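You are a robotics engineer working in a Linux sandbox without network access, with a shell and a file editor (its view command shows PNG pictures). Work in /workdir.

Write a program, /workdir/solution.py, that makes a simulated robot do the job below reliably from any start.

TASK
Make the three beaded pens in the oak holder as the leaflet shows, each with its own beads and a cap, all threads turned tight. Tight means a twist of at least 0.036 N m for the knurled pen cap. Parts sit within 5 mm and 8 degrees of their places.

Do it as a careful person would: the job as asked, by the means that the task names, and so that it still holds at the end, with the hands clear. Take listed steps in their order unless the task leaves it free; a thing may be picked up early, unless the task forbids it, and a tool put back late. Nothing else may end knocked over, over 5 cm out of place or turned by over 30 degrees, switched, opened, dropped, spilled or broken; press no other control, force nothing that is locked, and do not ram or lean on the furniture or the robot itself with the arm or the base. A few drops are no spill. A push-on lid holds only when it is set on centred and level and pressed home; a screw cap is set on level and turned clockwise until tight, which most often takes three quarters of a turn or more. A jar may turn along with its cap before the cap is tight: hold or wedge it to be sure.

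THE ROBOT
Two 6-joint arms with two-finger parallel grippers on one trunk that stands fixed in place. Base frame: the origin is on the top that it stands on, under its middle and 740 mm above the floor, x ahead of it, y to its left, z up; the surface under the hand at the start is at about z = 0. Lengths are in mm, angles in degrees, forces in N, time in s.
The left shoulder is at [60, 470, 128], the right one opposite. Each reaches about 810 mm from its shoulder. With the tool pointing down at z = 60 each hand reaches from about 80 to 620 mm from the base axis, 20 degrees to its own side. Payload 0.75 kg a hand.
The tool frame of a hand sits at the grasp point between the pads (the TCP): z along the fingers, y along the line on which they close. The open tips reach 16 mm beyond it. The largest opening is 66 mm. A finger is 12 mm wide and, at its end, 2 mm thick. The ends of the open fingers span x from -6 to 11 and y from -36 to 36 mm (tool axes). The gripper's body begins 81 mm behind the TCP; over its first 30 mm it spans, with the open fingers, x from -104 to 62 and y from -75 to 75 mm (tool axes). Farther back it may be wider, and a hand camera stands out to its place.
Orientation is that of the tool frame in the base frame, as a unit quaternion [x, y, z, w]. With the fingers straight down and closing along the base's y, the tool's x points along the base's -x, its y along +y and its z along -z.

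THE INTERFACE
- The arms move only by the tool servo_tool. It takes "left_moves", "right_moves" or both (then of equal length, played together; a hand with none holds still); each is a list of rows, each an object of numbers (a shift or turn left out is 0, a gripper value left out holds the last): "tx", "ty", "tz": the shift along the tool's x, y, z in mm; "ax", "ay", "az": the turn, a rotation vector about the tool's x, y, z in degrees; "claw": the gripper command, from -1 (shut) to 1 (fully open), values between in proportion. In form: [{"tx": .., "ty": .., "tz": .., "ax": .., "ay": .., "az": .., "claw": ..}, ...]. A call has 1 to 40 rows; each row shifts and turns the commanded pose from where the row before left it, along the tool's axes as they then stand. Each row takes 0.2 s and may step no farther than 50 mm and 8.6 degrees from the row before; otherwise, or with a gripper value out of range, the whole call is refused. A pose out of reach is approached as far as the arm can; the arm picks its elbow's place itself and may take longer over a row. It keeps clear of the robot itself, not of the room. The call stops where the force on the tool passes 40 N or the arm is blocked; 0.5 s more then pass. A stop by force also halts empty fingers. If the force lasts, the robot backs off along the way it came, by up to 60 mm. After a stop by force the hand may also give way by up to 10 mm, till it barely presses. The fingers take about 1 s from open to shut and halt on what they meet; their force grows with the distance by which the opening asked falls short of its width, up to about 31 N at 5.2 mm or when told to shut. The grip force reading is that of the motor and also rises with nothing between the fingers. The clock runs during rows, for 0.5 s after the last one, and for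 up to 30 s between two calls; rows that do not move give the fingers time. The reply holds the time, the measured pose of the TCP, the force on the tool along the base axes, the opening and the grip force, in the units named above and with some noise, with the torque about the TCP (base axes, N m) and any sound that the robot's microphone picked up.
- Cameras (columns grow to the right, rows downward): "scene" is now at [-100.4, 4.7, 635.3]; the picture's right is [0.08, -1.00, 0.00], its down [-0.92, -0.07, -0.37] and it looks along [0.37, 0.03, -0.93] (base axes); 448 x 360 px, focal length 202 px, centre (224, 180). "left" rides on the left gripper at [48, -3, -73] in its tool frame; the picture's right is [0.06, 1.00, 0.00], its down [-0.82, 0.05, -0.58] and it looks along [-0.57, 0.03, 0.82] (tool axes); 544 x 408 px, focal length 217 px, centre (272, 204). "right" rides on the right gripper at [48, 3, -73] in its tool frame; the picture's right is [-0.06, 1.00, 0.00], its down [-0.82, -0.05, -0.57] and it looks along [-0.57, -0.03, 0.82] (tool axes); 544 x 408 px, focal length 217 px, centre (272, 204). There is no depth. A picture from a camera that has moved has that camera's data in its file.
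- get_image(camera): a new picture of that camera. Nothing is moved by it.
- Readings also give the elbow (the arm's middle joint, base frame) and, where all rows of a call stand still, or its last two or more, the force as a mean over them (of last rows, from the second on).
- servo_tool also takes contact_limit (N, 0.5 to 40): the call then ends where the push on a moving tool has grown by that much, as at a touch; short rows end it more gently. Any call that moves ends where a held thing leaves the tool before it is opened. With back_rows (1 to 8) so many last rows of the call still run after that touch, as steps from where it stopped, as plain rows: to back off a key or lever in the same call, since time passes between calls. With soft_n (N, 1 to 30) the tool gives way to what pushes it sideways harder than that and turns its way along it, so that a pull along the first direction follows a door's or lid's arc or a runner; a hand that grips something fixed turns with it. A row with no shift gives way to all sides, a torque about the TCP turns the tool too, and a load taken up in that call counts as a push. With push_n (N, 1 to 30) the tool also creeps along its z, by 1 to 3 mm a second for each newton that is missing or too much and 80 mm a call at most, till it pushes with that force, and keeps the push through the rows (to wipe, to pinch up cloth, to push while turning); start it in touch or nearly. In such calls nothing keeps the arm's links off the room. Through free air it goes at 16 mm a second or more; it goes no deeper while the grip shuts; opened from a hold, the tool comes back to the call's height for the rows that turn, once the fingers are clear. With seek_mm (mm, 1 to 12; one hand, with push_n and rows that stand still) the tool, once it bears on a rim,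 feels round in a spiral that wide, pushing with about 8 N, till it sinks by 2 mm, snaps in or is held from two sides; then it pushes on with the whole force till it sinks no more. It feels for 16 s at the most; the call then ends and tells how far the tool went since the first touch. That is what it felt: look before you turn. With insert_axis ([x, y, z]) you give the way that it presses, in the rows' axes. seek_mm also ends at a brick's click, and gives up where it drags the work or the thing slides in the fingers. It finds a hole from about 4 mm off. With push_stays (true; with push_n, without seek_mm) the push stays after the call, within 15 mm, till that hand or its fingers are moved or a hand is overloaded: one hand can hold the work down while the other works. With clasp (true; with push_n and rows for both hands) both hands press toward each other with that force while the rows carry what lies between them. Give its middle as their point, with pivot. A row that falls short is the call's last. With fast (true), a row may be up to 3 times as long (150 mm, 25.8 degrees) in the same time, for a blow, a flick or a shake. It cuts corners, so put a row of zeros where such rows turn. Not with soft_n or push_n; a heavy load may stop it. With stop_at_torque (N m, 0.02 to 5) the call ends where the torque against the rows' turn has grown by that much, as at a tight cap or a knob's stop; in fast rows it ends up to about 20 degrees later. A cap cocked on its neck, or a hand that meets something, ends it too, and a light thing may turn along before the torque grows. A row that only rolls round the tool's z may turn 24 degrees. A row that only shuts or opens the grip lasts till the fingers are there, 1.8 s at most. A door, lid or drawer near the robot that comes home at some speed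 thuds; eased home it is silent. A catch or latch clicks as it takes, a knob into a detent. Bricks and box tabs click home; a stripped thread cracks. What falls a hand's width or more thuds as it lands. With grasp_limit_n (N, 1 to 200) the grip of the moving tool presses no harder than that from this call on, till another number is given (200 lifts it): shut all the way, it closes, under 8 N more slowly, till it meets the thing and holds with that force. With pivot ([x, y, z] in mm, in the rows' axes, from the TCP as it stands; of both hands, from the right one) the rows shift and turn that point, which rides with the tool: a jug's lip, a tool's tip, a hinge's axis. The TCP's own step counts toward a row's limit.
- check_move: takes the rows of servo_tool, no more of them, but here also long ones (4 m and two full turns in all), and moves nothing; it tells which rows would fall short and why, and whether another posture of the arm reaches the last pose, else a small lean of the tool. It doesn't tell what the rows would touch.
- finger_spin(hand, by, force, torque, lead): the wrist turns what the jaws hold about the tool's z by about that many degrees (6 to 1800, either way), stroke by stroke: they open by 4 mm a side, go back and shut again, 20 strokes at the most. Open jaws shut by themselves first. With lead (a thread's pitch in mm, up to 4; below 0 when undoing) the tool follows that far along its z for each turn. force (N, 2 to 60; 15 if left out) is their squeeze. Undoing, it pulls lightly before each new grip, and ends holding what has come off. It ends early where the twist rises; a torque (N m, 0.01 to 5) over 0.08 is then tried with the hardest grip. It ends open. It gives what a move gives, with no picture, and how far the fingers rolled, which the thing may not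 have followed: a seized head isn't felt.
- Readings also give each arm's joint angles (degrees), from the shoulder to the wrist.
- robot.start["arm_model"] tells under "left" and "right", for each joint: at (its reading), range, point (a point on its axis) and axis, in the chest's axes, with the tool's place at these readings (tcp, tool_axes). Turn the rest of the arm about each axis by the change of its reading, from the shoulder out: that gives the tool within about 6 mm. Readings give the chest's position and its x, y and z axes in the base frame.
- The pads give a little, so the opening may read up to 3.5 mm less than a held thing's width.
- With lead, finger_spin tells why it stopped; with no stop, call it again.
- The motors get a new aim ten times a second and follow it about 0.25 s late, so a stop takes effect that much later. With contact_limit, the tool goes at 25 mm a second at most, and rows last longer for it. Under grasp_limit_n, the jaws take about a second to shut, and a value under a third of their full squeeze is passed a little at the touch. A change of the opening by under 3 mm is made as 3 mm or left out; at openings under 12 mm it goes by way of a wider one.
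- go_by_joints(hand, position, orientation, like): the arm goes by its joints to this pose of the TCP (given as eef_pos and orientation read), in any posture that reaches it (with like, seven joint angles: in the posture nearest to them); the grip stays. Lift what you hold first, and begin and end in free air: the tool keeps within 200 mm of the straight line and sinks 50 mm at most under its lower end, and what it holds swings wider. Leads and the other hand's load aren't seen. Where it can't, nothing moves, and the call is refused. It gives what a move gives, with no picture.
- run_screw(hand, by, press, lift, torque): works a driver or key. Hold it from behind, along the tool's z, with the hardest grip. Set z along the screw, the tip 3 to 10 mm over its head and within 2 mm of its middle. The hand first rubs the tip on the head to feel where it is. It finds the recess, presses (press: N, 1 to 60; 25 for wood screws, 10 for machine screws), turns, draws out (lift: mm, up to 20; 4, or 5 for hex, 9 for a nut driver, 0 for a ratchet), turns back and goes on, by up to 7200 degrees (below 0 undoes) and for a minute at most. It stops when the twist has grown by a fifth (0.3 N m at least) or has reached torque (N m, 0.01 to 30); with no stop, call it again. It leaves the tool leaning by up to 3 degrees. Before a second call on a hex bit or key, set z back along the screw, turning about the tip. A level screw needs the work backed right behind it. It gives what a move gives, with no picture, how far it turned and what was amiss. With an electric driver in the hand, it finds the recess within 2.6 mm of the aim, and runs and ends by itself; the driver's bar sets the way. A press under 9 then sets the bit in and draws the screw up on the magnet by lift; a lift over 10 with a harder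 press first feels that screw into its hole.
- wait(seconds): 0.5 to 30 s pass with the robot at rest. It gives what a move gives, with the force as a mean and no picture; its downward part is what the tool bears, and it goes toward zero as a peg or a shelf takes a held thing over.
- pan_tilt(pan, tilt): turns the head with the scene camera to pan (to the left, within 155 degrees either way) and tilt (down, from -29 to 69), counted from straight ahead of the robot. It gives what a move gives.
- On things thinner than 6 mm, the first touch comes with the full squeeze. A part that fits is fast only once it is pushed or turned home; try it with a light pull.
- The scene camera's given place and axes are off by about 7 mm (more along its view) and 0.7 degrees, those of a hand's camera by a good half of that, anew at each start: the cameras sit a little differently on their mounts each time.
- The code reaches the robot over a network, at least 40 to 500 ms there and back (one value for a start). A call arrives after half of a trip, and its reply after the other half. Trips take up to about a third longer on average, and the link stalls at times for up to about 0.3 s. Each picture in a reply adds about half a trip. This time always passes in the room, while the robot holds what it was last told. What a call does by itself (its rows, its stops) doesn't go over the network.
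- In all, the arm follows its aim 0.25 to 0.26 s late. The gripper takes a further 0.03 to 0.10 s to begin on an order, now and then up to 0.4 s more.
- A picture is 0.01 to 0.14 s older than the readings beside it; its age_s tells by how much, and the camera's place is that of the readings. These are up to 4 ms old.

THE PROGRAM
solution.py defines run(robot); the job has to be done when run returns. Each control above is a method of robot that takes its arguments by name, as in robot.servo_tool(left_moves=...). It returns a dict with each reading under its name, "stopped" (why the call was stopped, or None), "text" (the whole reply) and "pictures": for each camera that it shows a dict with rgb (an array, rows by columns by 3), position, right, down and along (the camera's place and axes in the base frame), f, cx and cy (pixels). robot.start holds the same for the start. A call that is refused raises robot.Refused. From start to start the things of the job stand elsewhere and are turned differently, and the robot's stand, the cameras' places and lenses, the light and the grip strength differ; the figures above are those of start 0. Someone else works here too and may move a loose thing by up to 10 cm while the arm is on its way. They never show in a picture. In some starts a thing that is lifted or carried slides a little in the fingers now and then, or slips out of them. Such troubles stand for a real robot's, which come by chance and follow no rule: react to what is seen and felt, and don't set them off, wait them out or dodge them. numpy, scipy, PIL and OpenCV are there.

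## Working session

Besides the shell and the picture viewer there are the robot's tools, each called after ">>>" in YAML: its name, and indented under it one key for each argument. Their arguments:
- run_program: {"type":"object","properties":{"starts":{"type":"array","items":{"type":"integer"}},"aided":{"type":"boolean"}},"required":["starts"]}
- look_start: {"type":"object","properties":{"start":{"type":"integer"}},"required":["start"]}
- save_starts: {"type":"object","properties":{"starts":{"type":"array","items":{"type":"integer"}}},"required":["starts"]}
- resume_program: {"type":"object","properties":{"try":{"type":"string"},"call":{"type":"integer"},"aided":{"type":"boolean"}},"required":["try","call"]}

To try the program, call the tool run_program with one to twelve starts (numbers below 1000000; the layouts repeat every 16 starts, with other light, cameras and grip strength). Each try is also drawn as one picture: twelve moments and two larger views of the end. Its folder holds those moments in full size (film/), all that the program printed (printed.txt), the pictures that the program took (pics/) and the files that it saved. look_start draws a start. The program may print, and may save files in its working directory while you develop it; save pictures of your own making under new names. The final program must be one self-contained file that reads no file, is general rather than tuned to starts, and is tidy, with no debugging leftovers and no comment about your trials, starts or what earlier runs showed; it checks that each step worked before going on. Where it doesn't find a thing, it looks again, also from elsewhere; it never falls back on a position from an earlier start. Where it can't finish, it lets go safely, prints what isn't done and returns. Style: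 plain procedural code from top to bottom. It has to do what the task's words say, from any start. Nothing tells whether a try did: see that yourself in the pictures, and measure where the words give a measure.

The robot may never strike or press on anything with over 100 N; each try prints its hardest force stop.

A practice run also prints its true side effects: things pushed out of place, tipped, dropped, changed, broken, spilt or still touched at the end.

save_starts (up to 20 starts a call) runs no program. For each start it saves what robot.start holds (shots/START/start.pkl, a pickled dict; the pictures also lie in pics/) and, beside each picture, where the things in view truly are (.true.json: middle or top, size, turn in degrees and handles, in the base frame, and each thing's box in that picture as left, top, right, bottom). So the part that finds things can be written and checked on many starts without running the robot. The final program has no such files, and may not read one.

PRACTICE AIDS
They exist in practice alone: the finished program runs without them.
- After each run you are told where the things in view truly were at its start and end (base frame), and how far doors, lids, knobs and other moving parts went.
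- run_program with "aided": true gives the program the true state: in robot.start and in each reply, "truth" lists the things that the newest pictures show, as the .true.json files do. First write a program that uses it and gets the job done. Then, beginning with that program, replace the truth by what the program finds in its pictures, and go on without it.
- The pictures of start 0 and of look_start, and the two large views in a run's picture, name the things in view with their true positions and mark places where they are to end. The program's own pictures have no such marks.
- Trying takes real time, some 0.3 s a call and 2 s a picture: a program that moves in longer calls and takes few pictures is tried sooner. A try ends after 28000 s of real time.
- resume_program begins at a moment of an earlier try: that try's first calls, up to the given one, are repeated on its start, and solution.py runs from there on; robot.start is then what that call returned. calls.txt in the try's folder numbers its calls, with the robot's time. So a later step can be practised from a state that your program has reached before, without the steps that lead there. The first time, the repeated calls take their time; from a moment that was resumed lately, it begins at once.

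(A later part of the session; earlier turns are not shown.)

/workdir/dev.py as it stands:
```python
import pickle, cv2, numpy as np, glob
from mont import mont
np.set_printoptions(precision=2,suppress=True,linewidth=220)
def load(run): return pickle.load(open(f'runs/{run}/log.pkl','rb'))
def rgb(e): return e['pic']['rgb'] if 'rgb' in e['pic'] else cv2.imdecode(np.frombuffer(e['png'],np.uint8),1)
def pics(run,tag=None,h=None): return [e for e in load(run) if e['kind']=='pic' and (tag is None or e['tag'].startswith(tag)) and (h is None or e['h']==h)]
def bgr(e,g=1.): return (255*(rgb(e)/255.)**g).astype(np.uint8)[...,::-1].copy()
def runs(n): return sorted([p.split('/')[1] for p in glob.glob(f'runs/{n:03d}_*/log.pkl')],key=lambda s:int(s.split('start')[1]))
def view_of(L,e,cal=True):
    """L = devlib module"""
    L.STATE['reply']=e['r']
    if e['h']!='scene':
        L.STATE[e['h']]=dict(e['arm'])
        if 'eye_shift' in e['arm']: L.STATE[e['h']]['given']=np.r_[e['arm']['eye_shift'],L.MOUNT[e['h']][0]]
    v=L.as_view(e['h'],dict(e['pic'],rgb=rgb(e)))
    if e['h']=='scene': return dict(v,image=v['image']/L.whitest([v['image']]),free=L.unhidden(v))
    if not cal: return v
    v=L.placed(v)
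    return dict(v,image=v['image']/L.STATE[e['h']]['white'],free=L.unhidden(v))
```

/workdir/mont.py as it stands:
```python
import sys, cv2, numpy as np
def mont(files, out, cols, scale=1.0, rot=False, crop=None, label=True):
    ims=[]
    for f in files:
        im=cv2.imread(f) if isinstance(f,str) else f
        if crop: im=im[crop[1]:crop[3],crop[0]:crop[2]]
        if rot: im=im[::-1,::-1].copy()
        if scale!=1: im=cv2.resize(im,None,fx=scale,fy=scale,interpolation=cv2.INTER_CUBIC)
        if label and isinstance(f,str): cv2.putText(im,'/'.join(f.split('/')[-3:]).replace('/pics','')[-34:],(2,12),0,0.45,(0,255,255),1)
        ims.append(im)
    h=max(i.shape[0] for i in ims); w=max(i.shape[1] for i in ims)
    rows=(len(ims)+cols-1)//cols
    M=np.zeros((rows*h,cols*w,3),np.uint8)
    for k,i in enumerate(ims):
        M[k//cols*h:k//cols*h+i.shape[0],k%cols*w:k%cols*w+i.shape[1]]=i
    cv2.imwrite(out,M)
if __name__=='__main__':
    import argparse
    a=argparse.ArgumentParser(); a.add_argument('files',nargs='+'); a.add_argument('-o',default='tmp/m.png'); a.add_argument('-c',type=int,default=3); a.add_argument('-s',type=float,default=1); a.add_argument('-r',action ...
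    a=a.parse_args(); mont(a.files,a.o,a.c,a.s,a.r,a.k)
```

```bash
cd /workdir && cat > t80.py <<'E'
import sys
from dev import *
run=sys.argv[1]; t0,t1=map(float,sys.argv[2:4])
for i,e in enumerate(load(run)):
    t=e['r']['time_s']
    if not t0<=t<=t1: continue
    if e['kind']=='pic':
        T=[(x['name'][:14],x['centre'],x['yaw']) for x in e.get('truth') or [] if 'board' in x['name'] and x['centre'][1]<0 or 'brown' in x['name']]
        print(t,'PIC',e['h'],e['tag'],T)
    else:
        h=e['h']; r=e['r']
        from scipy.spatial.transform import Rotation
        R=Rotation.from_quat(r[h+'_orientation']).as_matrix()
        print(t,'move',h,r[h+'_eef_pos'],'z',R[:,2],'x',R[:,0],r[h+'_ft_force'],r[h+'_opening'])
E
python t80.py 045_start70 580 715; echo; python t80.py 045_start118 650 790
```

```text
583.7 move right [226.8, -394.5, 54.7] z [-0.29 -0.39 -0.87] x [-0.51 -0.7   0.49] [0.5, 1.7, 2.8] 66.0
583.7 PIC right top red [('brown round be', [275.0, -308.0, 16.0], -90.0), ('bead board', [345.0, -280.0, 7.0], -90.0)]
585.7 move right [180.5, -355.1, 55.1] z [-0.29 -0.39 -0.88] x [-0.51 -0.71  0.48] [2.0, -0.2, 3.9] 66.0
585.7 PIC right top red [('brown round be', [275.0, -308.0, 16.0], -90.0), ('bead board', [345.0, -280.0, 7.0], -90.0)]
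587.2 move right [203.2, -374.3, 53.7] z [-0.29 -0.39 -0.87] x [-0.51 -0.71  0.49] [-5.7, -3.7, 1.0] 66.0
587.2 PIC right top red [('brown round be', [275.0, -308.0, 16.0], -90.0), ('bead board', [345.0, -280.0, 7.0], -90.0)]
592.4 move right [203.8, -383.4, 41.7] z [-0.48 -0.08 -0.87] x [-0.86 -0.17  0.49] [1.4, 1.2, 2.8] 32.0
592.4 PIC right hover red [('bead board', [345.0, -280.0, 7.0], -90.0)]
594.5 move right [203.9, -383.1, 17.9] z [-0.47 -0.08 -0.88] x [-0.86 -0.17  0.48] [0.8, 2.0, 3.8] 32.0
596.0 move right [203.7, -383.1, 17.4] z [-0.47 -0.07 -0.88] x [-0.86 -0.16  0.48] [1.1, 1.1, 0.7] 18.5
597.2 move right [204.8, -383.3, 48.5] z [-0.46 -0.07 -0.88] x [-0.87 -0.17  0.47] [-1.9, 0.1, -4.8] 18.5
602.3 move right [406.1, -358.0, 57.9] z [ 0.18 -0.47 -0.87] x [ 0.35 -0.79  0.5 ] [-0.1, -1.0, 3.1] 18.4
604.2 move right [407.1, -356.7, 30.8] z [ 0.18 -0.46 -0.87] x [ 0.36 -0.79  0.5 ] [-0.4, 1.4, 7.2] 18.4
606.0 move right [407.5, -355.8, 29.0] z [ 0.19 -0.47 -0.86] x [ 0.36 -0.78  0.51] [0.5, 1.6, 7.2] 18.5
607.6 move right [406.4, -357.4, 27.9] z [ 0.19 -0.48 -0.86] x [ 0.35 -0.78  0.51] [-1.9, -2.1, -2.2] 32.5
608.8 move right [405.6, -357.7, 57.8] z [ 0.18 -0.48 -0.86] x [ 0.35 -0.78  0.51] [-0.1, 0.0, -5.5] 32.5
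610.2 move right [430.9, -342.5, 59.6] z [ 0.26 -0.43 -0.86] x [ 0.48 -0.72  0.5 ] [-7.0, -4.5, 1.3] 66.0
610.2 PIC right top red [('brown round be', [414.0, -308.0, 16.0], -90.0), ('bead board', [345.0, -280.0, 7.0], -90.0), ('brown round be', [345.0, -253.0, 16.0], -90.0)]
611.8 move right [380.1, -373.2, 60.0] z [ 0.26 -0.44 -0.86] x [ 0.48 -0.72  0.51] [7.7, 3.7, -2.5] 66.0
611.8 PIC right top red [('brown round be', [414.0, -308.0, 16.0], -90.0), ('bead board', [345.0, -280.0, 7.0], -90.0), ('brown round be', [275.0, -308.0, 16.0], -90.0), ('brown round be', [345.0, -253.0, 16.0], -90.0)]
613.3 move right [404.1, -357.3, 58.8] z [ 0.26 -0.43 -0.86] x [ 0.48 -0.72  0.5 ] [-7.4, -4.2, 0.2] 66.0
613.3 PIC right top red [('brown round be', [414.0, -308.0, 16.0], -90.0), ('bead board', [345.0, -280.0, 7.0], -90.0), ('brown round be', [345.0, -253.0, 16.0], -90.0), ('brown round be', [275.0, -308.0, 16.0], -90.0)]
620.1 move right [405.6, -365.9, 55.9] z [ 0.39  0.14 -0.91] x [-0.82 -0.39 -0.41] [0.0, 2.2, 2.5] 66.0
620.1 PIC right side red [('brown round be', [414.0, -308.0, 16.0], -90.0), ('bead board', [345.0, -280.0, 7.0], -90.0)]
626.2 move right [408.0, -363.0, 58.0] z [ 0.16 -0.41 -0.9 ] x [-0.37  0.82 -0.44] [1.6, -0.4, 3.7] 66.0
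626.2 PIC right side red [('brown round be', [414.0, -308.0, 16.0], -90.0), ('bead board', [345.0, -280.0, 7.0], -90.0)]
634.5 move right [406.8, -355.5, 52.3] z [ 0.22 -0.59 -0.78] x [ 0.3  -0.72  0.63] [1.5, 0.8, 3.9] 32.0
634.5 PIC right hover red [('brown round be', [414.0, -308.0, 16.0], -90.0), ('bead board', [345.0, -280.0, 7.0], -90.0)]
636.6 move right [407.1, -355.1, 26.4] z [ 0.22 -0.59 -0.78] x [ 0.3  -0.71  0.63] [-0.1, 1.3, 3.9] 32.0
638.1 move right [407.6, -355.1, 26.0] z [ 0.22 -0.59 -0.78] x [ 0.3  -0.71  0.63] [-0.4, -0.7, -1.0] 18.7
639.3 move right [405.3, -355.8, 53.5] z [ 0.22 -0.59 -0.78] x [ 0.3  -0.72  0.63] [-0.4, -1.2, -7.8] 18.5
646.2 move right [405.7, -360.2, 59.5] z [ 0.67 -0.24 -0.71] x [-0.68  0.18 -0.71] [-0.7, 1.5, 4.6] 18.4
648.1 move right [405.6, -358.2, 30.9] z [ 0.67 -0.23 -0.7 ] x [-0.68  0.18 -0.71] [0.3, 2.3, 5.4] 18.4
649.5 move right [405.3, -359.0, 30.5] z [ 0.67 -0.23 -0.7 ] x [-0.68  0.18 -0.71] [-0.8, -0.4, -2.0] 32.3
650.8 move right [404.4, -360.8, 61.3] z [ 0.67 -0.24 -0.7 ] x [-0.68  0.18 -0.71] [-0.1, -0.9, -6.0] 32.3
657.3 move right [433.6, -346.5, 58.7] z [ 0.18 -0.47 -0.86] x [ 0.35 -0.79  0.5 ] [-8.0, -4.2, 0.3] 66.0
657.3 PIC right top red [('brown round be', [377.0, -325.0, 17.0], -106.0), ('bead board', [345.0, -287.0, 7.0], -91.0), ('brown round be', [342.0, -269.0, 17.0], -71.0), ('brown round be', [282.0, -328.0, 17.0], 162.0)]
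659.0 move right [379.3, -367.9, 59.4] z [ 0.18 -0.47 -0.86] x [ 0.36 -0.79  0.5 ] [7.9, 4.5, -1.7] 66.0
659.0 PIC right top red [('brown round be', [377.0, -325.0, 17.0], -106.0), ('bead board', [345.0, -287.0, 7.0], -91.0), ('brown round be', [282.0, -328.0, 17.0], 162.0), ('brown round be', [342.0, -269.0, 17.0], -71.0)]
660.5 move right [404.6, -357.5, 58.3] z [ 0.18 -0.47 -0.86] x [ 0.35 -0.79  0.5 ] [-7.4, -3.7, -0.6] 66.0
660.5 PIC right top red [('brown round be', [377.0, -325.0, 17.0], -106.0), ('bead board', [345.0, -287.0, 7.0], -91.0), ('brown round be', [342.0, -269.0, 17.0], -71.0)]
662.5 move right [404.4, -356.7, 53.4] z [ 0.28 -0.42 -0.86] x [ 0.53 -0.69  0.5 ] [8.0, 4.5, -2.5] 32.0
662.5 PIC right hover red [('brown round be', [377.0, -325.0, 17.0], -106.0), ('bead board', [345.0, -287.0, 7.0], -91.0), ('brown round be', [342.0, -269.0, 17.0], -71.0)]
664.6 move right [403.4, -356.1, 27.4] z [ 0.29 -0.41 -0.86] x [ 0.54 -0.68  0.51] [1.4, 1.6, 2.8] 32.0
666.1 move right [403.2, -357.0, 27.3] z [ 0.29 -0.42 -0.86] x [ 0.53 -0.68  0.51] [-1.2, -1.1, -0.3] 16.2
667.3 move right [402.1, -357.7, 57.1] z [ 0.29 -0.42 -0.86] x [ 0.54 -0.67  0.51] [-0.2, 0.3, -5.7] 16.2
673.6 move right [325.6, 8.1, 177.0] z [ 0.44  0.23 -0.87] x [0.72 0.49 0.49] [2.2, 0.3, 3.4] 16.2
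673.6 PIC right rod teal red [('bead board', [345.0, -287.0, 7.0], -91.0)]
676.1 move right [326.4, -29.1, 177.2] z [ 0.44  0.24 -0.87] x [0.71 0.5  0.49] [0.7, 1.2, 3.7] 16.2
676.1 PIC right rod teal red [('bead board', [345.0, -287.0, 7.0], -91.0)]
678.5 move right [360.0, -51.2, 176.5] z [ 0.44  0.23 -0.87] x [0.72 0.49 0.49] [1.0, 0.5, 3.8] 16.2
678.5 PIC right rod teal red [('bead board', [345.0, -287.0, 7.0], -91.0)]
681.0 move right [365.8, -7.8, 168.7] z [ 0.43  0.24 -0.87] x [0.72 0.49 0.49] [0.2, 1.9, 3.3] 16.2
682.9 move right [365.3, -8.0, 167.5] z [ 0.44  0.23 -0.87] x [0.72 0.49 0.5 ] [-0.2, 1.2, 3.0] 16.2
684.8 move right [366.2, -7.5, 168.1] z [ 0.44  0.24 -0.87] x [0.72 0.49 0.5 ] [-0.1, 1.0, 3.0] 16.0
686.6 move right [364.8, -8.6, 166.4] z [ 0.44  0.24 -0.87] x [0.71 0.49 0.5 ] [-0.9, 1.6, 3.7] 16.0
688.5 move right [364.8, -8.7, 167.9] z [ 0.44  0.23 -0.87] x [0.72 0.49 0.49] [-0.4, 0.9, 4.6] 16.0
690.4 move right [366.0, -8.2, 167.7] z [ 0.44  0.24 -0.87] x [0.71 0.49 0.5 ] [-0.4, 1.2, 4.7] 16.0
691.6 move right [367.0, -8.2, 159.0] z [ 0.43  0.23 -0.87] x [0.71 0.5  0.49] [-1.5, -3.8, 0.7] 16.0
692.8 move right [366.9, -8.3, 154.9] z [ 0.43  0.22 -0.88] x [0.72 0.51 0.48] [-1.0, -3.6, 2.3] 16.0
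694.1 move right [366.9, -8.8, 149.8] z [ 0.43  0.21 -0.88] x [0.72 0.51 0.47] [-3.8, -6.1, 0.3] 16.0
694.1 PIC right peck red [('bead board', [345.0, -287.0, 7.0], -91.0)]
695.7 move right [367.3, -8.5, 149.9] z [ 0.43  0.21 -0.88] x [0.72 0.51 0.47] [3.7, 7.4, 2.5] 32.0
697.0 move right [366.6, -10.3, 174.0] z [ 0.42  0.2  -0.88] x [0.72 0.52 0.46] [0.0, 0.0, -5.6] 32.0
699.3 move right [327.3, 15.4, 177.6] z [ 0.47  0.16 -0.87] x [0.79 0.36 0.5 ] [-3.9, -13.5, -2.9] 32.0
699.3 PIC right is on red [('bead board', [345.0, -287.0, 7.0], -91.0)]
700.7 move right [322.9, -20.8, 175.9] z [ 0.47  0.16 -0.87] x [0.79 0.36 0.49] [4.8, 13.0, 1.9] 32.0
700.7 PIC right is on red [('bead board', [345.0, -287.0, 7.0], -91.0)]
702.6 move right [352.6, -48.0, 177.0] z [ 0.47  0.15 -0.87] x [0.8  0.36 0.49] [2.8, 8.1, 2.5] 32.0
702.6 PIC right is on red [('bead board', [345.0, -287.0, 7.0], -91.0)]
708.5 move right [455.4, -292.2, 56.0] z [ 0.49 -0.09 -0.87] x [ 0.87 -0.08  0.49] [1.8, 0.6, 3.5] 66.0
708.5 PIC right top pink [('brown round be', [377.0, -325.0, 17.0], -106.0), ('bead board', [345.0, -287.0, 7.0], -91.0), ('brown round be', [342.0, -269.0, 17.0], -71.0)]
710.6 move right [445.2, -352.3, 55.1] z [ 0.49 -0.09 -0.87] x [ 0.87 -0.07  0.5 ] [1.3, 1.5, 3.8] 66.0
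710.6 PIC right top pink [('brown round be', [377.0, -325.0, 17.0], -106.0), ('bead board', [345.0, -287.0, 7.0], -91.0), ('brown round be', [342.0, -269.0, 17.0], -71.0)]
712.1 move right [449.6, -321.9, 54.5] z [ 0.48 -0.09 -0.87] x [ 0.87 -0.07  0.49] [-6.1, -4.5, 1.6] 66.0
712.1 PIC right top pink [('brown round be', [377.0, -325.0, 17.0], -106.0), ('bead board', [345.0, -287.0, 7.0], -91.0), ('brown round be', [342.0, -269.0, 17.0], -71.0)]

654.7 move right [234.2, -391.5, 55.6] z [-0.22 -0.44 -0.87] x [-0.39 -0.78  0.49] [1.0, 1.4, 3.6] 66.1
654.7 PIC right top red [('brown round be', [275.0, -307.0, 16.0], -90.0), ('bead board', [345.0, -280.0, 7.0], -90.0)]
656.9 move right [176.2, -359.1, 51.9] z [-0.22 -0.43 -0.88] x [-0.39 -0.78  0.48] [2.2, 0.1, 3.1] 66.1
656.9 PIC right top red [('brown round be', [275.0, -307.0, 16.0], -90.0), ('bead board', [345.0, -280.0, 7.0], -90.0)]
658.5 move right [201.9, -374.3, 53.3] z [-0.22 -0.43 -0.87] x [-0.39 -0.78  0.49] [-5.6, -3.0, -0.9] 66.1
658.5 PIC right top red [('brown round be', [275.0, -307.0, 16.0], -90.0), ('bead board', [345.0, -280.0, 7.0], -90.0)]
664.8 move right [205.3, -384.0, 44.1] z [-0.48 -0.06 -0.88] x [-0.87 -0.13  0.48] [0.7, 2.1, 3.6] 32.0
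664.8 PIC right hover red [('bead board', [345.0, -280.0, 7.0], -90.0)]
667.0 move right [204.4, -383.7, 16.7] z [-0.47 -0.07 -0.88] x [-0.87 -0.14  0.48] [2.1, 1.4, 4.1] 32.0
668.5 move right [204.3, -384.0, 16.4] z [-0.48 -0.06 -0.88] x [-0.87 -0.13  0.48] [2.4, -0.6, 0.6] 18.5
669.8 move right [205.1, -384.0, 48.3] z [-0.47 -0.06 -0.88] x [-0.87 -0.14  0.48] [-0.8, -0.5, -5.4] 19.4
672.4 move right [287.2, -249.9, 54.3] z [-0.45  0.14 -0.88] x [-0.85  0.24  0.47] [0.6, -1.5, 3.0] 18.5
674.3 move right [287.4, -247.4, 26.5] z [-0.45  0.14 -0.88] x [-0.85  0.24  0.47] [1.1, 2.6, 4.9] 18.5
675.8 move right [287.6, -248.2, 26.3] z [-0.45  0.14 -0.88] x [-0.85  0.24  0.47] [1.9, 0.4, -1.5] 31.5
677.2 move right [287.2, -249.6, 57.6] z [-0.44  0.14 -0.88] x [-0.85  0.25  0.47] [0.2, -1.3, -4.8] 31.5
679.0 move right [290.2, -276.5, 57.1] z [-0.47 -0.02 -0.88] x [-0.88 -0.05  0.48] [-7.4, -4.7, 1.7] 65.5
679.0 PIC right top red [('brown round be', [275.0, -307.0, 16.0], -90.0), ('brown round be', [345.0, -252.0, 16.0], -90.0), ('bead board', [345.0, -280.0, 7.0], -90.0), ('brown round be', [415.0, -308.0, 16.0], -90.0)]
680.8 move right [288.4, -214.8, 56.6] z [-0.48 -0.03 -0.88] x [-0.88 -0.06  0.48] [-6.8, -6.1, 1.5] 65.5
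680.8 PIC right top red [('brown round be', [345.0, -252.0, 16.0], -90.0), ('bead board', [345.0, -280.0, 7.0], -90.0), ('brown round be', [275.0, -307.0, 16.0], -90.0), ('brown round be', [415.0, -308.0, 16.0], -90.0)]
682.4 move right [289.6, -245.9, 56.2] z [-0.47 -0.02 -0.88] x [-0.88 -0.06  0.47] [7.4, 6.4, -2.4] 65.5
682.4 PIC right top red [('brown round be', [345.0, -252.0, 16.0], -90.0), ('brown round be', [275.0, -307.0, 16.0], -90.0), ('bead board', [345.0, -280.0, 7.0], -90.0), ('brown round be', [415.0, -308.0, 16.0], -90.0)]
687.7 move right [276.5, -243.0, 56.1] z [ 0.13  0.39 -0.91] x [-0.24 -0.88 -0.41] [1.6, 1.3, 4.9] 65.5
687.7 PIC right side red [('brown round be', [275.0, -307.0, 16.0], -90.0), ('brown round be', [345.0, -252.0, 16.0], -90.0), ('bead board', [345.0, -280.0, 7.0], -90.0)]
692.7 move right [282.1, -245.6, 57.2] z [-0.39  0.12 -0.91] x [ 0.88 -0.25 -0.41] [-3.3, -1.0, 2.5] 65.5
692.7 PIC right side red [('brown round be', [275.0, -307.0, 16.0], -90.0), ('brown round be', [345.0, -252.0, 16.0], -90.0), ('bead board', [345.0, -280.0, 7.0], -90.0)]
698.5 move right [270.2, -235.8, 52.4] z [ 0.6  -0.21 -0.77] x [ 0.74 -0.23  0.63] [1.2, 0.6, 3.6] 31.5
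698.5 PIC right hover red [('brown round be', [275.0, -307.0, 16.0], -90.0), ('brown round be', [345.0, -252.0, 16.0], -90.0), ('bead board', [345.0, -280.0, 7.0], -90.0)]
700.7 move right [274.0, -233.8, 26.1] z [ 0.59 -0.2  -0.78] x [ 0.75 -0.22  0.63] [-0.9, 1.6, 3.9] 31.5
702.2 move right [274.3, -234.9, 25.8] z [ 0.59 -0.2  -0.78] x [ 0.74 -0.22  0.63] [-1.6, 0.5, 1.6] 18.7
703.5 move right [273.7, -236.2, 55.4] z [ 0.59 -0.21 -0.78] x [ 0.75 -0.22  0.62] [0.8, -0.5, -7.4] 18.5
709.5 move right [283.8, -252.0, 56.4] z [-0.53  0.42 -0.74] x [ 0.6  -0.42 -0.68] [0.7, 1.1, 2.5] 18.4
711.4 move right [283.2, -242.3, 34.8] z [-0.54  0.44 -0.72] x [ 0.6  -0.39 -0.7 ] [-1.2, 0.8, 17.4] 18.4
713.3 move right [286.6, -253.8, 25.5] z [-0.54  0.42 -0.73] x [ 0.6  -0.43 -0.68] [-1.1, -2.3, 17.0] 18.4
715.2 move right [284.5, -252.5, 25.2] z [-0.54  0.43 -0.73] x [ 0.59 -0.43 -0.69] [1.2, -0.9, 14.8] 18.4
716.5 move right [288.0, -252.8, 55.5] z [-0.53  0.43 -0.73] x [ 0.6  -0.43 -0.68] [-0.7, 0.1, -5.8] 18.4
722.4 move right [273.1, -234.4, 55.4] z [ 0.59 -0.22 -0.77] x [ 0.74 -0.22  0.63] [0.2, 0.9, 3.7] 18.4
724.3 move right [274.3, -233.5, 28.5] z [ 0.59 -0.21 -0.78] x [ 0.75 -0.22  0.63] [-0.5, 2.8, 4.7] 18.4
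725.8 move right [274.2, -233.8, 28.1] z [ 0.59 -0.2  -0.78] x [ 0.75 -0.22  0.63] [-0.1, -1.9, -2.6] 32.2
727.1 move right [275.0, -233.4, 57.9] z [ 0.59 -0.2  -0.78] x [ 0.74 -0.23  0.63] [0.9, -1.5, -5.4] 32.2
730.5 move right [312.8, -229.9, 59.1] z [ 0.11 -0.48 -0.87] x [ 0.21 -0.84  0.49] [-4.9, -6.9, 0.1] 66.1
730.5 PIC right top red [('brown round be', [309.0, -233.0, 16.0], -160.0), ('bead board', [321.0, -280.0, 7.0], -86.0), ('brown round be', [288.0, -315.0, 16.0], -120.0), ('brown round be', [393.0, -302.0, 16.0], -86.0)]
732.3 move right [255.0, -239.1, 58.8] z [ 0.11 -0.48 -0.87] x [ 0.2  -0.85  0.49] [4.9, 8.3, -2.3] 66.1
732.3 PIC right top red [('brown round be', [288.0, -315.0, 16.0], -120.0), ('bead board', [321.0, -280.0, 7.0], -86.0), ('brown round be', [393.0, -302.0, 16.0], -86.0)]
733.7 move right [284.0, -237.7, 58.3] z [ 0.1  -0.49 -0.87] x [ 0.2  -0.85  0.5 ] [-4.9, -6.6, 0.2] 66.1
733.7 PIC right top red [('brown round be', [309.0, -233.0, 16.0], -160.0), ('bead board', [321.0, -280.0, 7.0], -86.0), ('brown round be', [288.0, -315.0, 16.0], -120.0), ('brown round be', [393.0, -302.0, 16.0], -86.0)]
738.9 move right [277.0, -241.9, 54.1] z [ 0.13  0.39 -0.91] x [-0.24 -0.88 -0.41] [0.1, 2.2, 4.5] 66.1
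738.9 PIC right side red [('brown round be', [309.0, -233.0, 16.0], -160.0), ('bead board', [321.0, -280.0, 7.0], -86.0), ('brown round be', [288.0, -315.0, 16.0], -120.0)]
743.9 move right [280.4, -244.6, 54.3] z [-0.39  0.12 -0.91] x [ 0.88 -0.25 -0.4 ] [1.1, 1.6, 3.0] 66.1
743.9 PIC right side red [('brown round be', [309.0, -233.0, 16.0], -160.0), ('bead board', [321.0, -280.0, 7.0], -86.0), ('brown round be', [288.0, -315.0, 16.0], -120.0)]
749.6 move right [270.4, -236.2, 53.5] z [ 0.61 -0.16 -0.77] x [ 0.76 -0.15  0.63] [1.6, 0.7, 4.3] 32.0
749.6 PIC right hover red [('brown round be', [309.0, -233.0, 16.0], -160.0), ('bead board', [321.0, -280.0, 7.0], -86.0), ('brown round be', [288.0, -315.0, 16.0], -120.0)]
751.9 move right [273.6, -233.8, 28.2] z [ 0.62 -0.15 -0.77] x [ 0.76 -0.15  0.63] [0.1, 1.4, 4.5] 32.0
753.8 move right [271.7, -236.6, 25.7] z [ 0.62 -0.15 -0.77] x [ 0.76 -0.14  0.63] [-0.8, 1.7, 5.9] 32.0
755.7 move right [272.2, -234.6, 25.7] z [ 0.62 -0.15 -0.77] x [ 0.76 -0.15  0.63] [-2.0, 2.3, 6.9] 32.0
757.2 move right [272.7, -236.0, 25.6] z [ 0.62 -0.15 -0.77] x [ 0.76 -0.15  0.63] [-0.8, -1.3, 0.1] 18.5
758.5 move right [272.8, -237.5, 56.9] z [ 0.62 -0.15 -0.77] x [ 0.76 -0.15  0.63] [-0.3, -1.6, -6.1] 18.5
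764.4 move right [286.6, -248.6, 56.7] z [-0.65  0.21 -0.73] x [ 0.7  -0.2  -0.68] [1.2, 0.4, 2.9] 18.5
766.4 move right [284.9, -246.5, 28.2] z [-0.65  0.21 -0.73] x [ 0.7  -0.19 -0.69] [-0.6, 1.7, 4.6] 18.5
767.9 move right [284.8, -245.6, 28.8] z [-0.65  0.21 -0.72] x [ 0.7  -0.19 -0.69] [-1.1, -0.9, -0.3] 32.6
769.2 move right [286.0, -246.1, 58.2] z [-0.66  0.21 -0.73] x [ 0.7  -0.19 -0.69] [-0.9, 0.4, -6.2] 32.6
774.8 move right [290.8, -211.6, 59.8] z [ 0.44 -0.25 -0.86] x [ 0.78 -0.38  0.5 ] [1.5, 0.5, 4.0] 65.5
774.8 PIC right top red [('brown round be', [309.0, -233.0, 16.0], -165.0), ('bead board', [321.0, -279.0, 7.0], -86.0), ('brown round be', [288.0, -315.0, 16.0], -120.0)]
776.6 move right [260.7, -264.6, 59.0] z [ 0.44 -0.24 -0.86] x [ 0.77 -0.38  0.5 ] [3.8, 6.8, -1.5] 65.5
776.6 PIC right top red [('brown round be', [288.0, -315.0, 16.0], -120.0), ('brown round be', [309.0, -233.0, 16.0], -165.0), ('bead board', [321.0, -279.0, 7.0], -86.0)]
778.2 move right [274.8, -239.2, 57.2] z [ 0.44 -0.24 -0.86] x [ 0.77 -0.38  0.5 ] [-3.9, -6.3, 0.8] 65.5
778.2 PIC right top red [('brown round be', [309.0, -233.0, 16.0], -165.0), ('bead board', [321.0, -279.0, 7.0], -86.0), ('brown round be', [288.0, -315.0, 16.0], -120.0)]
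780.6 move right [280.3, -235.7, 52.8] z [ 0.34 -0.36 -0.87] x [ 0.63 -0.6   0.5 ] [-3.9, -7.1, 0.7] 32.6
780.6 PIC right hover red [('brown round be', [309.0, -233.0, 16.0], -165.0), ('bead board', [321.0, -279.0, 7.0], -86.0), ('brown round be', [288.0, -315.0, 16.0], -120.0)]
782.8 move right [280.4, -234.7, 28.8] z [ 0.35 -0.35 -0.87] x [ 0.63 -0.6   0.5 ] [0.3, 2.0, 3.9] 32.6
784.7 move right [279.3, -235.3, 25.9] z [ 0.35 -0.36 -0.86] x [ 0.62 -0.6   0.5 ] [-1.6, 2.4, 5.7] 32.6
786.2 move right [279.2, -235.8, 25.9] z [ 0.35 -0.36 -0.86] x [ 0.62 -0.6   0.5 ] [-2.3, -3.2, 1.2] 16.2
787.5 move right [279.7, -235.3, 56.0] z [ 0.35 -0.36 -0.86] x [ 0.63 -0.6   0.5 ] [-0.2, -0.3, -4.8] 16.2
```

```bash
cd /workdir && cat src/e_survey.py src/j_run.py src/g_pens.py
```

```text
# ---------------------------------------------------------------- finding things

OUTLOOKS = np.array([[130, 170], [250, 150], [370, 150], [485, 150], [485, 380], [370, 380], [250, 380], [150, 300]])
PEN_GRIP, PEN_HALF = 82, 69  # the height of the middle of a pen in its block, and half its length
BOARD = (127.5, 107.5)  # from the middle of a felt board to that of its rim
ROD_TIP, COLLAR = 143, 89  # heights on a pen in the holder


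def nearer(place):
    return 'left' if place[1] > 0 else 'right'


def look_down(hand, target):
    """A picture of the table around a place, from high above."""
    options = [(8 * abs(level(yaw)[1]) + abs(lean - 12) / 3, grip_axes(yaw, lean))
               for yaw in YAWS for lean in (-20, -5, 12, 30)]
    return look_around(hand, target, [grid([8], [0], [205])], options, 66, least=10)


def barrel_shows(views, colour, places):
    """How well the barrel of an upright pen shows at each of some places."""
    total, seen = np.zeros((2, len(places)))
    for view in views:
        toward = unit((view['place'] - places) * [1, 1, 0])[:, None]
        barrel, across = places[:, None] + 3 * toward + np.arange(-9, 10, 6)[:, None] * UP, 12 * np.cross(UP, toward)
        like, free = likeness(view['image'], colour), sample(view['free'], project(view, barrel))
        middle, left, right = (sample(like, project(view, barrel + side * across)) for side in (0, 1, -1))
        total, seen = total + ((middle - left - right) * free).mean(1), seen + free.mean(1)
    return total / (seen + .3)


def peaks(scores, field, spacing, least):
    """The places of a field with the highest scores near them, the best first."""
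    found = (scores == cv2.dilate(scores, np.ones((spacing, spacing)))) & (scores > least) & (field[..., 0] < 540)
    out('   peaks', [(round(float(s), 2), *p[:2].round().tolist()) for s, p in sorted(zip(scores[found], field[found]), key=lambda x: -x[0])[:5]])  #DEV
    places = field[found][np.argsort(-scores[found])]
    taken = [name for name in STATE['blocks'] if 'clutter' in name or 'foot' in name]
    return list(places[gaps(places, taken).min(1) > -8][:8])


def note_pens(views):
    """Note where the pens may stand that are not yet in the holder, and the block that they stand in."""
    STATE['pens'], field = {}, FIELD[::2, ::2] + 48 * UP
    for colour in DESIGN:
        if colour not in STATE['done']:
            STATE['blocks'].pop(colour + ' pen', None)
            scores = barrel_shows(views, colour, field.reshape(-1, 3)).reshape(field.shape[:2])
            scores = cv2.GaussianBlur(scores, (0, 0), 1)
            out('pen', colour)  #DEV
            STATE['pens'][colour] = [place * [1, 1, 0] for place in peaks(scores, field, 21, .3)]
            for place in STATE['pens'][colour][:1]:
                out('  ', err(colour + ' pen', place))  #DEV
                block(colour + ' pen', place, 151, 10)
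    row = sorted((places[0] for places in STATE['pens'].values() if places), key=lambda place: place[1])
    if len(row) == len(DESIGN):
        block('pen block', (row[0] + row[-1]) / 2, 46, 5, (90, 15), heading(row[-1] - row[0]))


def note_board(hand, views):
    """Note the felt board on a hand's side, a little smaller than it is, from its thin wooden rim."""
    field, (total, counts) = FIELD - 4 * UP, np.zeros((2, *FIELD.shape[:2]), np.float32)
    for view in views:
        pixels = project(view, field)
        weight = sample(view['free'], pixels) * seen_steeply(view, field) * (view['hand'] == hand)
        total, counts = total + weight * sample(ramp(tints(view)[0], .1, .5), pixels), counts + weight
    wood, patch, found = total / (counts + .1), grid(*[np.arange(-130, 131) * 1.25] * 2, [0]), []
    for yaw in np.arange(-16, 16.1, .5):
        off_rim = np.abs((np.abs(patch @ rot_z(yaw))[:, :2] - BOARD).max(1)).reshape(261, 261)
        rim, beside = ramp(off_rim, 3.5, 1.5), (np.abs(off_rim - 8) < 2.5)
        scores = cv2.filter2D(wood, -1, rim / rim.sum() - beside / beside.sum(), borderType=cv2.BORDER_CONSTANT)
        scores *= field[..., 1] * SIDE[hand] > 0
        found.append((scores.max(), yaw, *field.reshape(-1, 3)[scores.argmax()]))
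    score, yaw, *place = max(found)
    out('board', hand, score, np.array(place), yaw, [(mine(t[1]), t[2]) for t in tshow('board')])  #DEV
    if score > .3:
        block(hand + ' board', place, 8, 0, BOARD, yaw)


def note_part(place):
    """A loose part is noted smaller than it is, so that the hand keeps off it where it can."""
    block(('part', *place[:2]), place, place[2] + 3, 3)


def unnote_parts(place, reach):
    """Forget the loose parts near a place."""
    STATE['blocks'] = {name: box for name, box in STATE['blocks'].items()
                       if name[0] != 'part' or norm(box[:2] - place[:2]) > reach}
    STATE['parts'] = {kind: [other for other in places if norm(other - place) > reach]
                      for kind, places in STATE['parts'].items()}


def free_place(hand):
    """Where a part can be put on the felt, with room all round. Off the boards, what looks like felt is a shadow."""
    places, felt = STATE['felt'][:, :3] + 4 * UP, STATE['felt'][:, 3]
    boards = [name for name in STATE['blocks'] if name in BOARDS]
    if boards:
        felt = felt - 2 * (gaps(places - 50 * UP, boards).min(1) > -20)
    room = gaps(places * [1, 1, 0], [name for name in STATE['blocks'] if name not in BOARDS]).min(1)
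    return places[np.argmax(np.minimum(room, 60) + 100 * felt - norm(places - [310, 260 * SIDE[hand], 16]) / 6)]


def failures(place):
    """The yaws of the hand with which grips have failed at a place."""
    return [yaw for other, yaw in STATE['failed'] if norm(other[:2] - place[:2]) < 12]


def note_parts(views):
    """Note the places where each kind of bead and the caps may lie, the likeliest first."""
    unnote_parts(UP, np.inf)
    solid = [name for name in STATE['blocks'] if name in ('holder', 'pen block')]
    field = FIELD + HOLDER_TOP * UP * (gaps(FIELD.reshape(-1, 3), solid).min(1) < -2).reshape(*FIELD.shape[:2], 1)
    maps = chart(views, field)
    STATE.update(parts={}, felt=np.c_[FIELD[::4, ::4].reshape(-1, 3), maps.pop('felt')[::4, ::4].ravel()])
    for kind, scores in maps.items():
        out('found', kind)  #DEV
        STATE['parts'][kind] = sorted(peaks(scores, field, 17, .25), key=lambda place: len(failures(place)))
    for kind, places in STATE['parts'].items():
        for place in places[:3 if kind in ('cap', 'brown') else 1]:
            note_part(place)


def survey():
    """Look over the whole table with both hands, and note what is where."""
    block('the unknown', [300, 0], 150, 900)
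    tag('survey')  #DEV
    views = []
    for hand in HANDS:
        use(hand)
        for place in OUTLOOKS * [1, SIDE[hand]] + STATE['chance'].uniform(-20, 20, OUTLOOKS.shape):
            try:
                views += look_down(hand, np.r_[place, 0])
            except NoWay:
                continue
    del STATE['blocks']['the unknown']
    find_holder(use(nearer(STATE['holder'])))
    for hand in HANDS:
        note_board(hand, views)
    note_pens(views)
    note_parts(views)


# ---------------------------------------------------------------- the job

def free_hands():
    """Have both hands put back whatever they still hold."""
    for hand in HANDS:
        carefully(put_back, hand)


def persist(act, check, *names):
    """Do a step until a look shows that it has worked, with a new survey of the table after each failure."""
    for attempt in range(6):
        if attempt:
            carefully(survey)
        carefully(act, *names)
        free_hands()
        if carefully(check, *names):
            return
    raise Trouble('six tries have failed')


def run(robot):
    """Do the leaflet's steps in their order. Where one cannot be done, let go and say what is left."""
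    steps = [('%s pen into the holder' % colour, insert_pen, pen_is_in, colour) for colour in DESIGN]
    steps += [('%s bead onto the %s pen' % (beads[layer], colour), put_on, is_on, colour, beads[layer])
              for layer in range(3) for colour, beads in DESIGN.items()]
    steps += [('cap tight on the %s pen' % colour, close_pen, is_closed, colour) for colour in DESIGN]
    try:
        begin(robot)
        tag('cal')  #DEV
        calibrate()
        mine([0, 0, 0])  #DEV
        survey()
        while steps:
            persist(*steps[0][1:])
            steps.pop(0)
    except Trouble as trouble:
        print('Stopped: %s. Not done: %s.' % (trouble, '; '.join(step[0] for step in steps)))
        out('STOPPED', trouble, steps[0][0])  #DEV
        free_hands()
    else:
        print('All three pens are beaded, and their caps are tight.')
    for hand in HANDS:
        carefully(park, hand)

# ---------------------------------------------------------------- the pens

ROD_SHOWS = .95  # the least score of a rod that is really there


def rod_spots(lean):
    """Three spots of the tool's frame at which the camera sees a rod's tip past the fingers, from directions that cross."""
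    eye = grip_axes(0, lean) @ (MOUNT['left'][0] - HELD)
    ahead = max(eye[0], -eye[0] / 2)  # from behind the fingers, the camera has to look farther out to see the beads too
    return [spot_at(lean, 24, 42 * level(way)[1], ahead + 42 * level(way)[0]) for way in (-55, 0, 55)]


def rod_views(hand, tip, axes, lean, width=None):
    """Three pictures of a rod's tip."""
    return [look_at(hand, tip, axes, spot, width) for spot in rod_spots(lean)]


def find_rod(views, near, span, bare=20):
    """The place of a rod's tip near a given one, and how well it shows: as a bright disc, with two edges below it."""
    layers = [np.dstack([changes(view['image'], .7), cv2.GaussianBlur(np.log(view['image'].min(2) + .2), (0, 0), .7)])
              for view in views]
    ring, shaft = rings([(1, 0)], 12), -np.linspace(.2, 1, 9)[:, None] * bare * UP
    for step, count, heights in ((.4, span / .4, [-3, -1.5, 0, 1]), (.1, 4, [-.8, -.4, 0, .4, .8])):
        steps = np.arange(-count, count + .1) * step
        tips = near + grid(steps, steps, heights)
        scores = np.zeros((3, len(tips)))
        for view, layer in zip(views, layers):
            def around(offsets):
                return sample(layer, project(view, tips)[:, None] + project(view, near + offsets) - project(view, near))

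            def strength(offsets, normals):
                return outline_shows(around(offsets), unit(project(view, near + normals) - project(view, near)))

            across = unit(np.cross(UP, near - view['place']))
            scores[0] += np.sqrt(strength(shaft + 1.5 * across, across) * strength(shaft - 1.5 * across, across)).mean(1)
            scores[1] += strength(1.6 * ring, ring).mean(1)
            scores[2] += np.tanh(around(1.1 * ring)[..., 3].mean(1) - around(2.4 * ring)[..., 3].mean(1))
        best = scores.sum(0).argmax()
        near = tips[best]
    out('   rod terms', scores[:, best] / len(views))  #DEV
    return near, scores[:, best].sum() / len(views)


def fetch_pen(colour):
    """Draw a pen out of its block. Returns the hand and its lean."""
    name = colour + ' pen'
    while STATE['pens'][colour]:
        near = STATE['pens'][colour].pop(0)
        hand = use(nearer(near))
        lean = least_lean(hand, socket(colour) + 170 * UP, (12, 20, 29))
        spots = [HELD] + [spot + spot_at(lean, PEN_HALF) - HELD for spot in rod_spots(lean)]
        axes = choose(hand, near + PEN_GRIP * UP, spots, any_yaw(lean), 32, [name])
        tag('pen ' + colour)  #DEV
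        views = rod_views(hand, near + (PEN_GRIP + PEN_HALF) * UP, axes, lean, 32)
        tip, score = find_rod(views, near + (PEN_GRIP + PEN_HALF) * UP, 7)
        centre = tip - PEN_HALF * UP
        out('look at pen', colour, tip - near, score, barrel_shows(views, colour, centre[None] - 22 * UP), err(name, centre))  #DEV
        if score > ROD_SHOWS and barrel_shows(views, colour, centre[None] - 22 * UP)[0] > .3:
            travel(hand, viewpoint(hand, centre, axes, spot_at(lean, 88)), 32)
            del STATE['blocks'][name]
            drive(hand, straight(hand, read_joints(hand), viewpoint(hand, centre, axes, spot_at(lean, 20)), 20))
            grasp(hand, centre, axes, 'pen', 60)
            STATE[hand]['load'] = HELD + np.linspace(-PEN_HALF, 30, 6)[:, None] * STATE[hand]['up']
            return hand, lean
    raise Trouble('the %s pen was not found' % colour)


def insert_pen(colour):
    """Bring a pen into its hole of the holder."""
    hand, lean = fetch_pen(colour)
    find_holder(hand)
    lowest = (HOLDER_TOP + PEN_HALF - 24) * UP
    spots = [HELD, spot_at(lean, 50), spot_at(lean, 80)]
    STATE[hand]['load'], load = np.zeros((0, 3)), STATE[hand]['load']
    axes = choose(hand, socket(colour) + lowest, spots, any_yaw(lean), 32)
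    STATE[hand]['load'] = load
    tag('over ' + colour)  #DEV
    travel(hand, viewpoint(hand, socket(colour) + lowest, axes, spots[1]))
    look(hand)  #DEV
    check_grip(hand, 'pen')
    start, goal = (viewpoint(hand, socket(colour) + lowest, axes, spot_at(lean, height)) for height in (46, 32))
    arrive(hand, goal, start - goal, 1)
    for height in (9, 0):
        goal = viewpoint(hand, socket(colour) + lowest, axes, spot_at(lean, height))
        drive(hand, straight(hand, read_joints(hand), goal, 6))
        out('insert', pose(hand)[0] - true_pose(hand, goal)[0])  #DEV
        if pose(hand)[0][2] > true_pose(hand, goal)[0][2] + 10:
            raise Trouble('the %s pen does not go into its hole' % colour)
    let_go(hand, 80)


def inspect(colour, hand=None):
    """Pictures of the top of a pen in the holder, by a given hand or else by the one at work."""
    hand, tip = hand or use(STATE['busy'] or nearer(socket(colour))), socket(colour) + ROD_TIP * UP
    return rod_views(hand, tip, choose(hand, tip, rod_spots(LEAN), any_yaw(LEAN), 32), LEAN, 32)


def pen_is_in(colour):
    """Look whether a pen stands in its hole of the holder."""
    tag('pen in ' + colour)  #DEV
    _, score = find_rod(inspect(colour), socket(colour) + ROD_TIP * UP, 7)
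    out('PEN IN', colour, _ - socket(colour), score)  #DEV
    if score < ROD_SHOWS:
        return False
    STATE['done'][colour] = []
    note_holder(STATE['holder'])
    return True
```

```bash
cd /workdir && ls runs/045_start118 && cat > t81.py <<'E'
import sys
from dev import *
run=sys.argv[1]; t0,t1=map(float,sys.argv[2:4])
for i,e in enumerate(load(run)):
    t=e['r']['time_s']
    if not t0<=t<=t1 or e['kind']=='pic': continue
    h=e['h']; r=e['r']
    print(t,h,r[h+'_eef_pos'],r[h+'_joint angles'],'aim',e['aim'],r[h+'_elbow'])
E
python t81.py 045_start118 700 768; echo; python t81.py 045_start70 636 660; grep -n "thud" runs/04[2345]_*/out.txt | head -30; ls -l devlib.py; cat build.py
```

```text
calls.txt
film
film.png
log.pkl
out.txt
pics
printed.txt
solution.py
700.7 right [274.0, -233.8, 26.1] [70.9, 8.7, 0.0, 132.5, -52.3, 52.4, -53.8] aim [ 70.85   8.69 132.36 -52.57  52.75 -53.53] [94.1, -372.1, 416.2]
702.2 right [274.3, -234.9, 25.8] [70.9, 8.8, 0.0, 132.6, -52.5, 52.6, -53.6] aim [ 70.87   7.88 132.06 -52.34  52.2  -53.94] [93.9, -371.1, 415.0]
703.5 right [273.7, -236.2, 55.4] [70.8, 3.9, 0.0, 131.1, -48.4, 56.9, -60.1] aim [ 70.84   2.55 130.24 -48.75  56.73 -60.05] [85.9, -395.0, 422.9]
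709.5 right [283.8, -252.0, 56.4] [22.1, 14.4, 0.0, 117.5, 37.4, 75.8, -140.6] aim [  21.95   14.84  116.91   38.     76.03 -141.  ] [182.1, -419.9, 404.0]
711.4 right [283.2, -242.3, 34.8] [23.0, 18.4, 0.0, 117.5, 39.8, 73.3, -144.3] aim [  22.04   18.98  117.81   39.1    72.28 -144.37] [198.9, -411.0, 394.1]
713.3 right [286.6, -253.8, 25.5] [21.6, 19.2, 0.0, 117.9, 38.1, 72.3, -143.9] aim [  21.41   19.68  118.39   38.19   71.32 -144.13] [203.9, -412.9, 392.0]
715.2 right [284.5, -252.5, 25.2] [21.7, 19.1, 0.0, 118.5, 38.8, 72.0, -144.1] aim [  21.76   19.67  118.44   38.6    71.35 -144.21] [203.1, -412.9, 391.7]
716.5 right [288.0, -252.8, 55.5] [21.6, 15.2, 0.0, 116.7, 37.5, 76.3, -140.7] aim [  21.69   13.63  116.28   37.63   76.34 -140.29] [186.0, -420.0, 402.0]
722.4 right [273.1, -234.4, 55.4] [71.3, 4.4, 0.0, 130.6, -48.6, 57.4, -59.6] aim [ 71.46   4.   130.75 -48.96  57.09 -59.46] [85.9, -392.1, 423.1]
724.3 right [274.3, -233.5, 28.5] [71.0, 8.5, 0.0, 132.1, -51.9, 53.1, -54.5] aim [ 70.91   8.53 132.27 -52.4   52.97 -53.78] [94.1, -372.0, 415.9]
725.8 right [274.2, -233.8, 28.1] [71.0, 8.5, 0.0, 132.2, -51.9, 53.0, -54.4] aim [ 70.99   7.78 131.59 -51.88  53.05 -54.49] [94.1, -372.0, 415.9]
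727.1 right [275.0, -233.4, 57.9] [70.9, 3.8, 0.0, 130.7, -48.7, 56.9, -59.8] aim [ 70.98   2.35 129.86 -48.44  57.19 -60.6 ] [86.0, -395.1, 423.1]
730.5 right [312.8, -229.9, 59.1] [55.5, 19.1, 0.0, 103.0, -21.7, 79.9, -40.0] aim [ 55.29  18.68 102.23 -21.55  80.15 -39.46] [146.9, -343.0, 392.0]
732.3 right [255.0, -239.1, 58.8] [62.1, 13.1, 0.0, 112.5, -19.2, 78.3, -33.4] aim [ 62.51  11.46 112.77 -19.02  78.43 -32.87] [119.0, -358.9, 407.0]
733.7 right [284.0, -237.7, 58.3] [58.4, 15.8, 0.0, 108.5, -20.6, 78.9, -36.5] aim [ 58.53  15.49 107.46 -20.66  79.45 -36.73] [132.9, -351.9, 401.1]
738.9 right [277.0, -241.9, 54.1] [38.4, -8.1, 0.0, 139.1, 25.6, 30.9, -56.2] aim [ 38.17  -8.55 139.4   25.72  30.52 -56.25] [73.0, -460.0, 432.9]
743.9 right [280.4, -244.6, 54.3] [34.1, 11.0, 0.0, 114.5, 19.4, 71.1, -139.2] aim [  33.8    10.56  114.43   19.68   71.42 -139.22] [155.9, -404.9, 410.9]
749.6 right [270.4, -236.2, 53.5] [71.6, 2.5, 0.0, 133.8, -51.4, 53.9, -61.0] aim [ 71.63   2.48 134.01 -52.18  53.24 -60.6 ] [83.0, -401.1, 425.0]
751.9 right [273.6, -233.8, 28.2] [71.2, 7.0, 0.0, 134.9, -55.5, 49.9, -55.8] aim [ 70.97   6.91 135.18 -55.93  49.71 -54.94] [91.0, -379.8, 419.2]
753.8 right [271.7, -236.6, 25.7] [71.3, 6.8, 0.0, 135.8, -56.1, 49.3, -54.9] aim [ 71.03   7.03 135.58 -56.26  49.44 -54.56] [90.1, -379.9, 419.0]
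755.7 right [272.2, -234.6, 25.7] [71.4, 7.2, 0.0, 135.2, -55.9, 49.6, -55.1] aim [ 70.98   7.16 135.28 -56.06  49.63 -54.87] [90.9, -378.1, 418.1]
757.2 right [272.7, -236.0, 25.6] [71.3, 7.2, 0.0, 135.3, -55.9, 49.8, -55.0] aim [ 71.37   6.37 134.9  -56.01  49.63 -54.7 ] [90.9, -378.1, 418.1]
758.5 right [272.8, -237.5, 56.9] [71.2, 1.7, 0.0, 134.1, -51.8, 53.7, -61.3] aim [ 71.21   0.69 133.06 -51.52  53.97 -61.89] [81.9, -405.0, 425.8]
764.4 right [286.6, -248.6, 56.7] [26.8, 20.9, 0.0, 107.0, 28.6, 86.3, -147.6] aim [  26.46   20.57  107.27   29.03   86.13 -148.32] [204.9, -397.1, 387.1]
766.4 right [284.9, -246.5, 28.2] [27.0, 24.4, 0.0, 108.2, 29.3, 82.2, -150.5] aim [  26.46   24.16  108.38   29.36   82.1  -150.85] [218.9, -388.9, 377.0]
767.9 right [284.8, -245.6, 28.8] [27.0, 24.4, 0.0, 108.2, 29.5, 82.2, -150.6] aim [  26.95   23.32  107.97   29.36   82.19 -150.52] [218.9, -388.9, 377.0]

636.6 right [407.1, -355.1, 26.4] [37.6, 21.0, 0.0, 112.2, -41.1, 66.7, -51.2] aim [ 37.27  20.73 112.13 -41.25  66.74 -51.29] [189.0, -370.0, 386.8]
638.1 right [407.6, -355.1, 26.0] [37.6, 21.1, 0.0, 112.2, -41.3, 66.5, -51.2] aim [ 37.56  20.08 111.77 -41.14  66.7  -51.39] [189.0, -370.0, 386.8]
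639.3 right [405.3, -355.8, 53.5] [37.5, 17.6, 0.0, 111.1, -39.7, 70.3, -54.6] aim [ 37.56  15.82 110.15 -39.86  70.58 -55.06] [177.0, -380.1, 395.8]
646.2 right [405.7, -360.2, 59.5] [36.6, 1.5, 0.0, 137.5, -74.3, 37.8, 113.4] aim [ 36.37   1.21 137.62 -74.78  37.77 113.72] [114.1, -430.1, 425.9]
648.1 right [405.6, -358.2, 30.9] [36.7, 6.7, 0.0, 138.9, -83.6, 36.1, 124.7] aim [ 36.4    6.56 138.94 -83.94  36.39 125.02] [135.0, -413.9, 419.0]
649.5 right [405.3, -359.0, 30.5] [36.7, 6.7, 0.0, 139.0, -83.7, 36.2, 125.1] aim [ 36.76   5.91 138.59 -83.74  36.25 124.79] [135.9, -414.1, 418.8]
650.8 right [404.4, -360.8, 61.3] [36.6, 0.9, 0.0, 137.8, -74.2, 37.9, 113.3] aim [ 36.7   -0.24 136.93 -74.22  37.93 113.1 ] [112.1, -432.1, 427.0]
657.3 right [433.6, -346.5, 58.7] [32.8, 18.1, 0.0, 104.9, -32.2, 67.5, -65.5] aim [ 32.48  17.67 104.03 -32.34  67.73 -65.86] [186.0, -389.0, 394.8]
659.0 right [379.3, -367.9, 59.4] [34.8, 9.2, 0.0, 118.4, -33.1, 64.5, -61.4] aim [ 35.11   7.59 118.64 -33.27  64.27 -60.96] [147.9, -408.9, 415.0]
runs/045_start118/out.txt:144: 709.5    text: heard: thud
-rw-r--r-- 1 agent agent 89018 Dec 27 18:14 devlib.py
import sys,re,glob
# build.py final | build.py dev [exp.py]
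mode=sys.argv[1]
src=''.join(open(f).read() for f in sorted(glob.glob('src/[a-z]_*.py')))
if mode=='final':
    src='\n'.join(l for l in src.split('\n') if not l.rstrip().endswith('#DEV'))
    open('solution.py','w').write(src.rstrip()+'\n')
else:
    src+=open('src/dev_log.py').read()
    open('devlib.py','w').write(src)
    if len(sys.argv)>2: src+=open(sys.argv[2]).read()
    src+='''

run_ = run
def run(robot):
    import time; t0 = time.time(); c0 = time.process_time()
    try: run_(robot)
    except Exception:
        import traceback; out(traceback.format_exc()); print(traceback.format_exc()[-600:])
    finally:
        out('real', time.time() - t0, 'cpu', time.process_time() - c0, 'pics', sum(e['kind'] == 'pic' for e in LOG), 'moves', sum(e['kind'] == 'move' for e in LOG)); save()
'''
    open('solution.py','w').write(src)
compile(open('solution.py').read(),'solution.py','exec')
```

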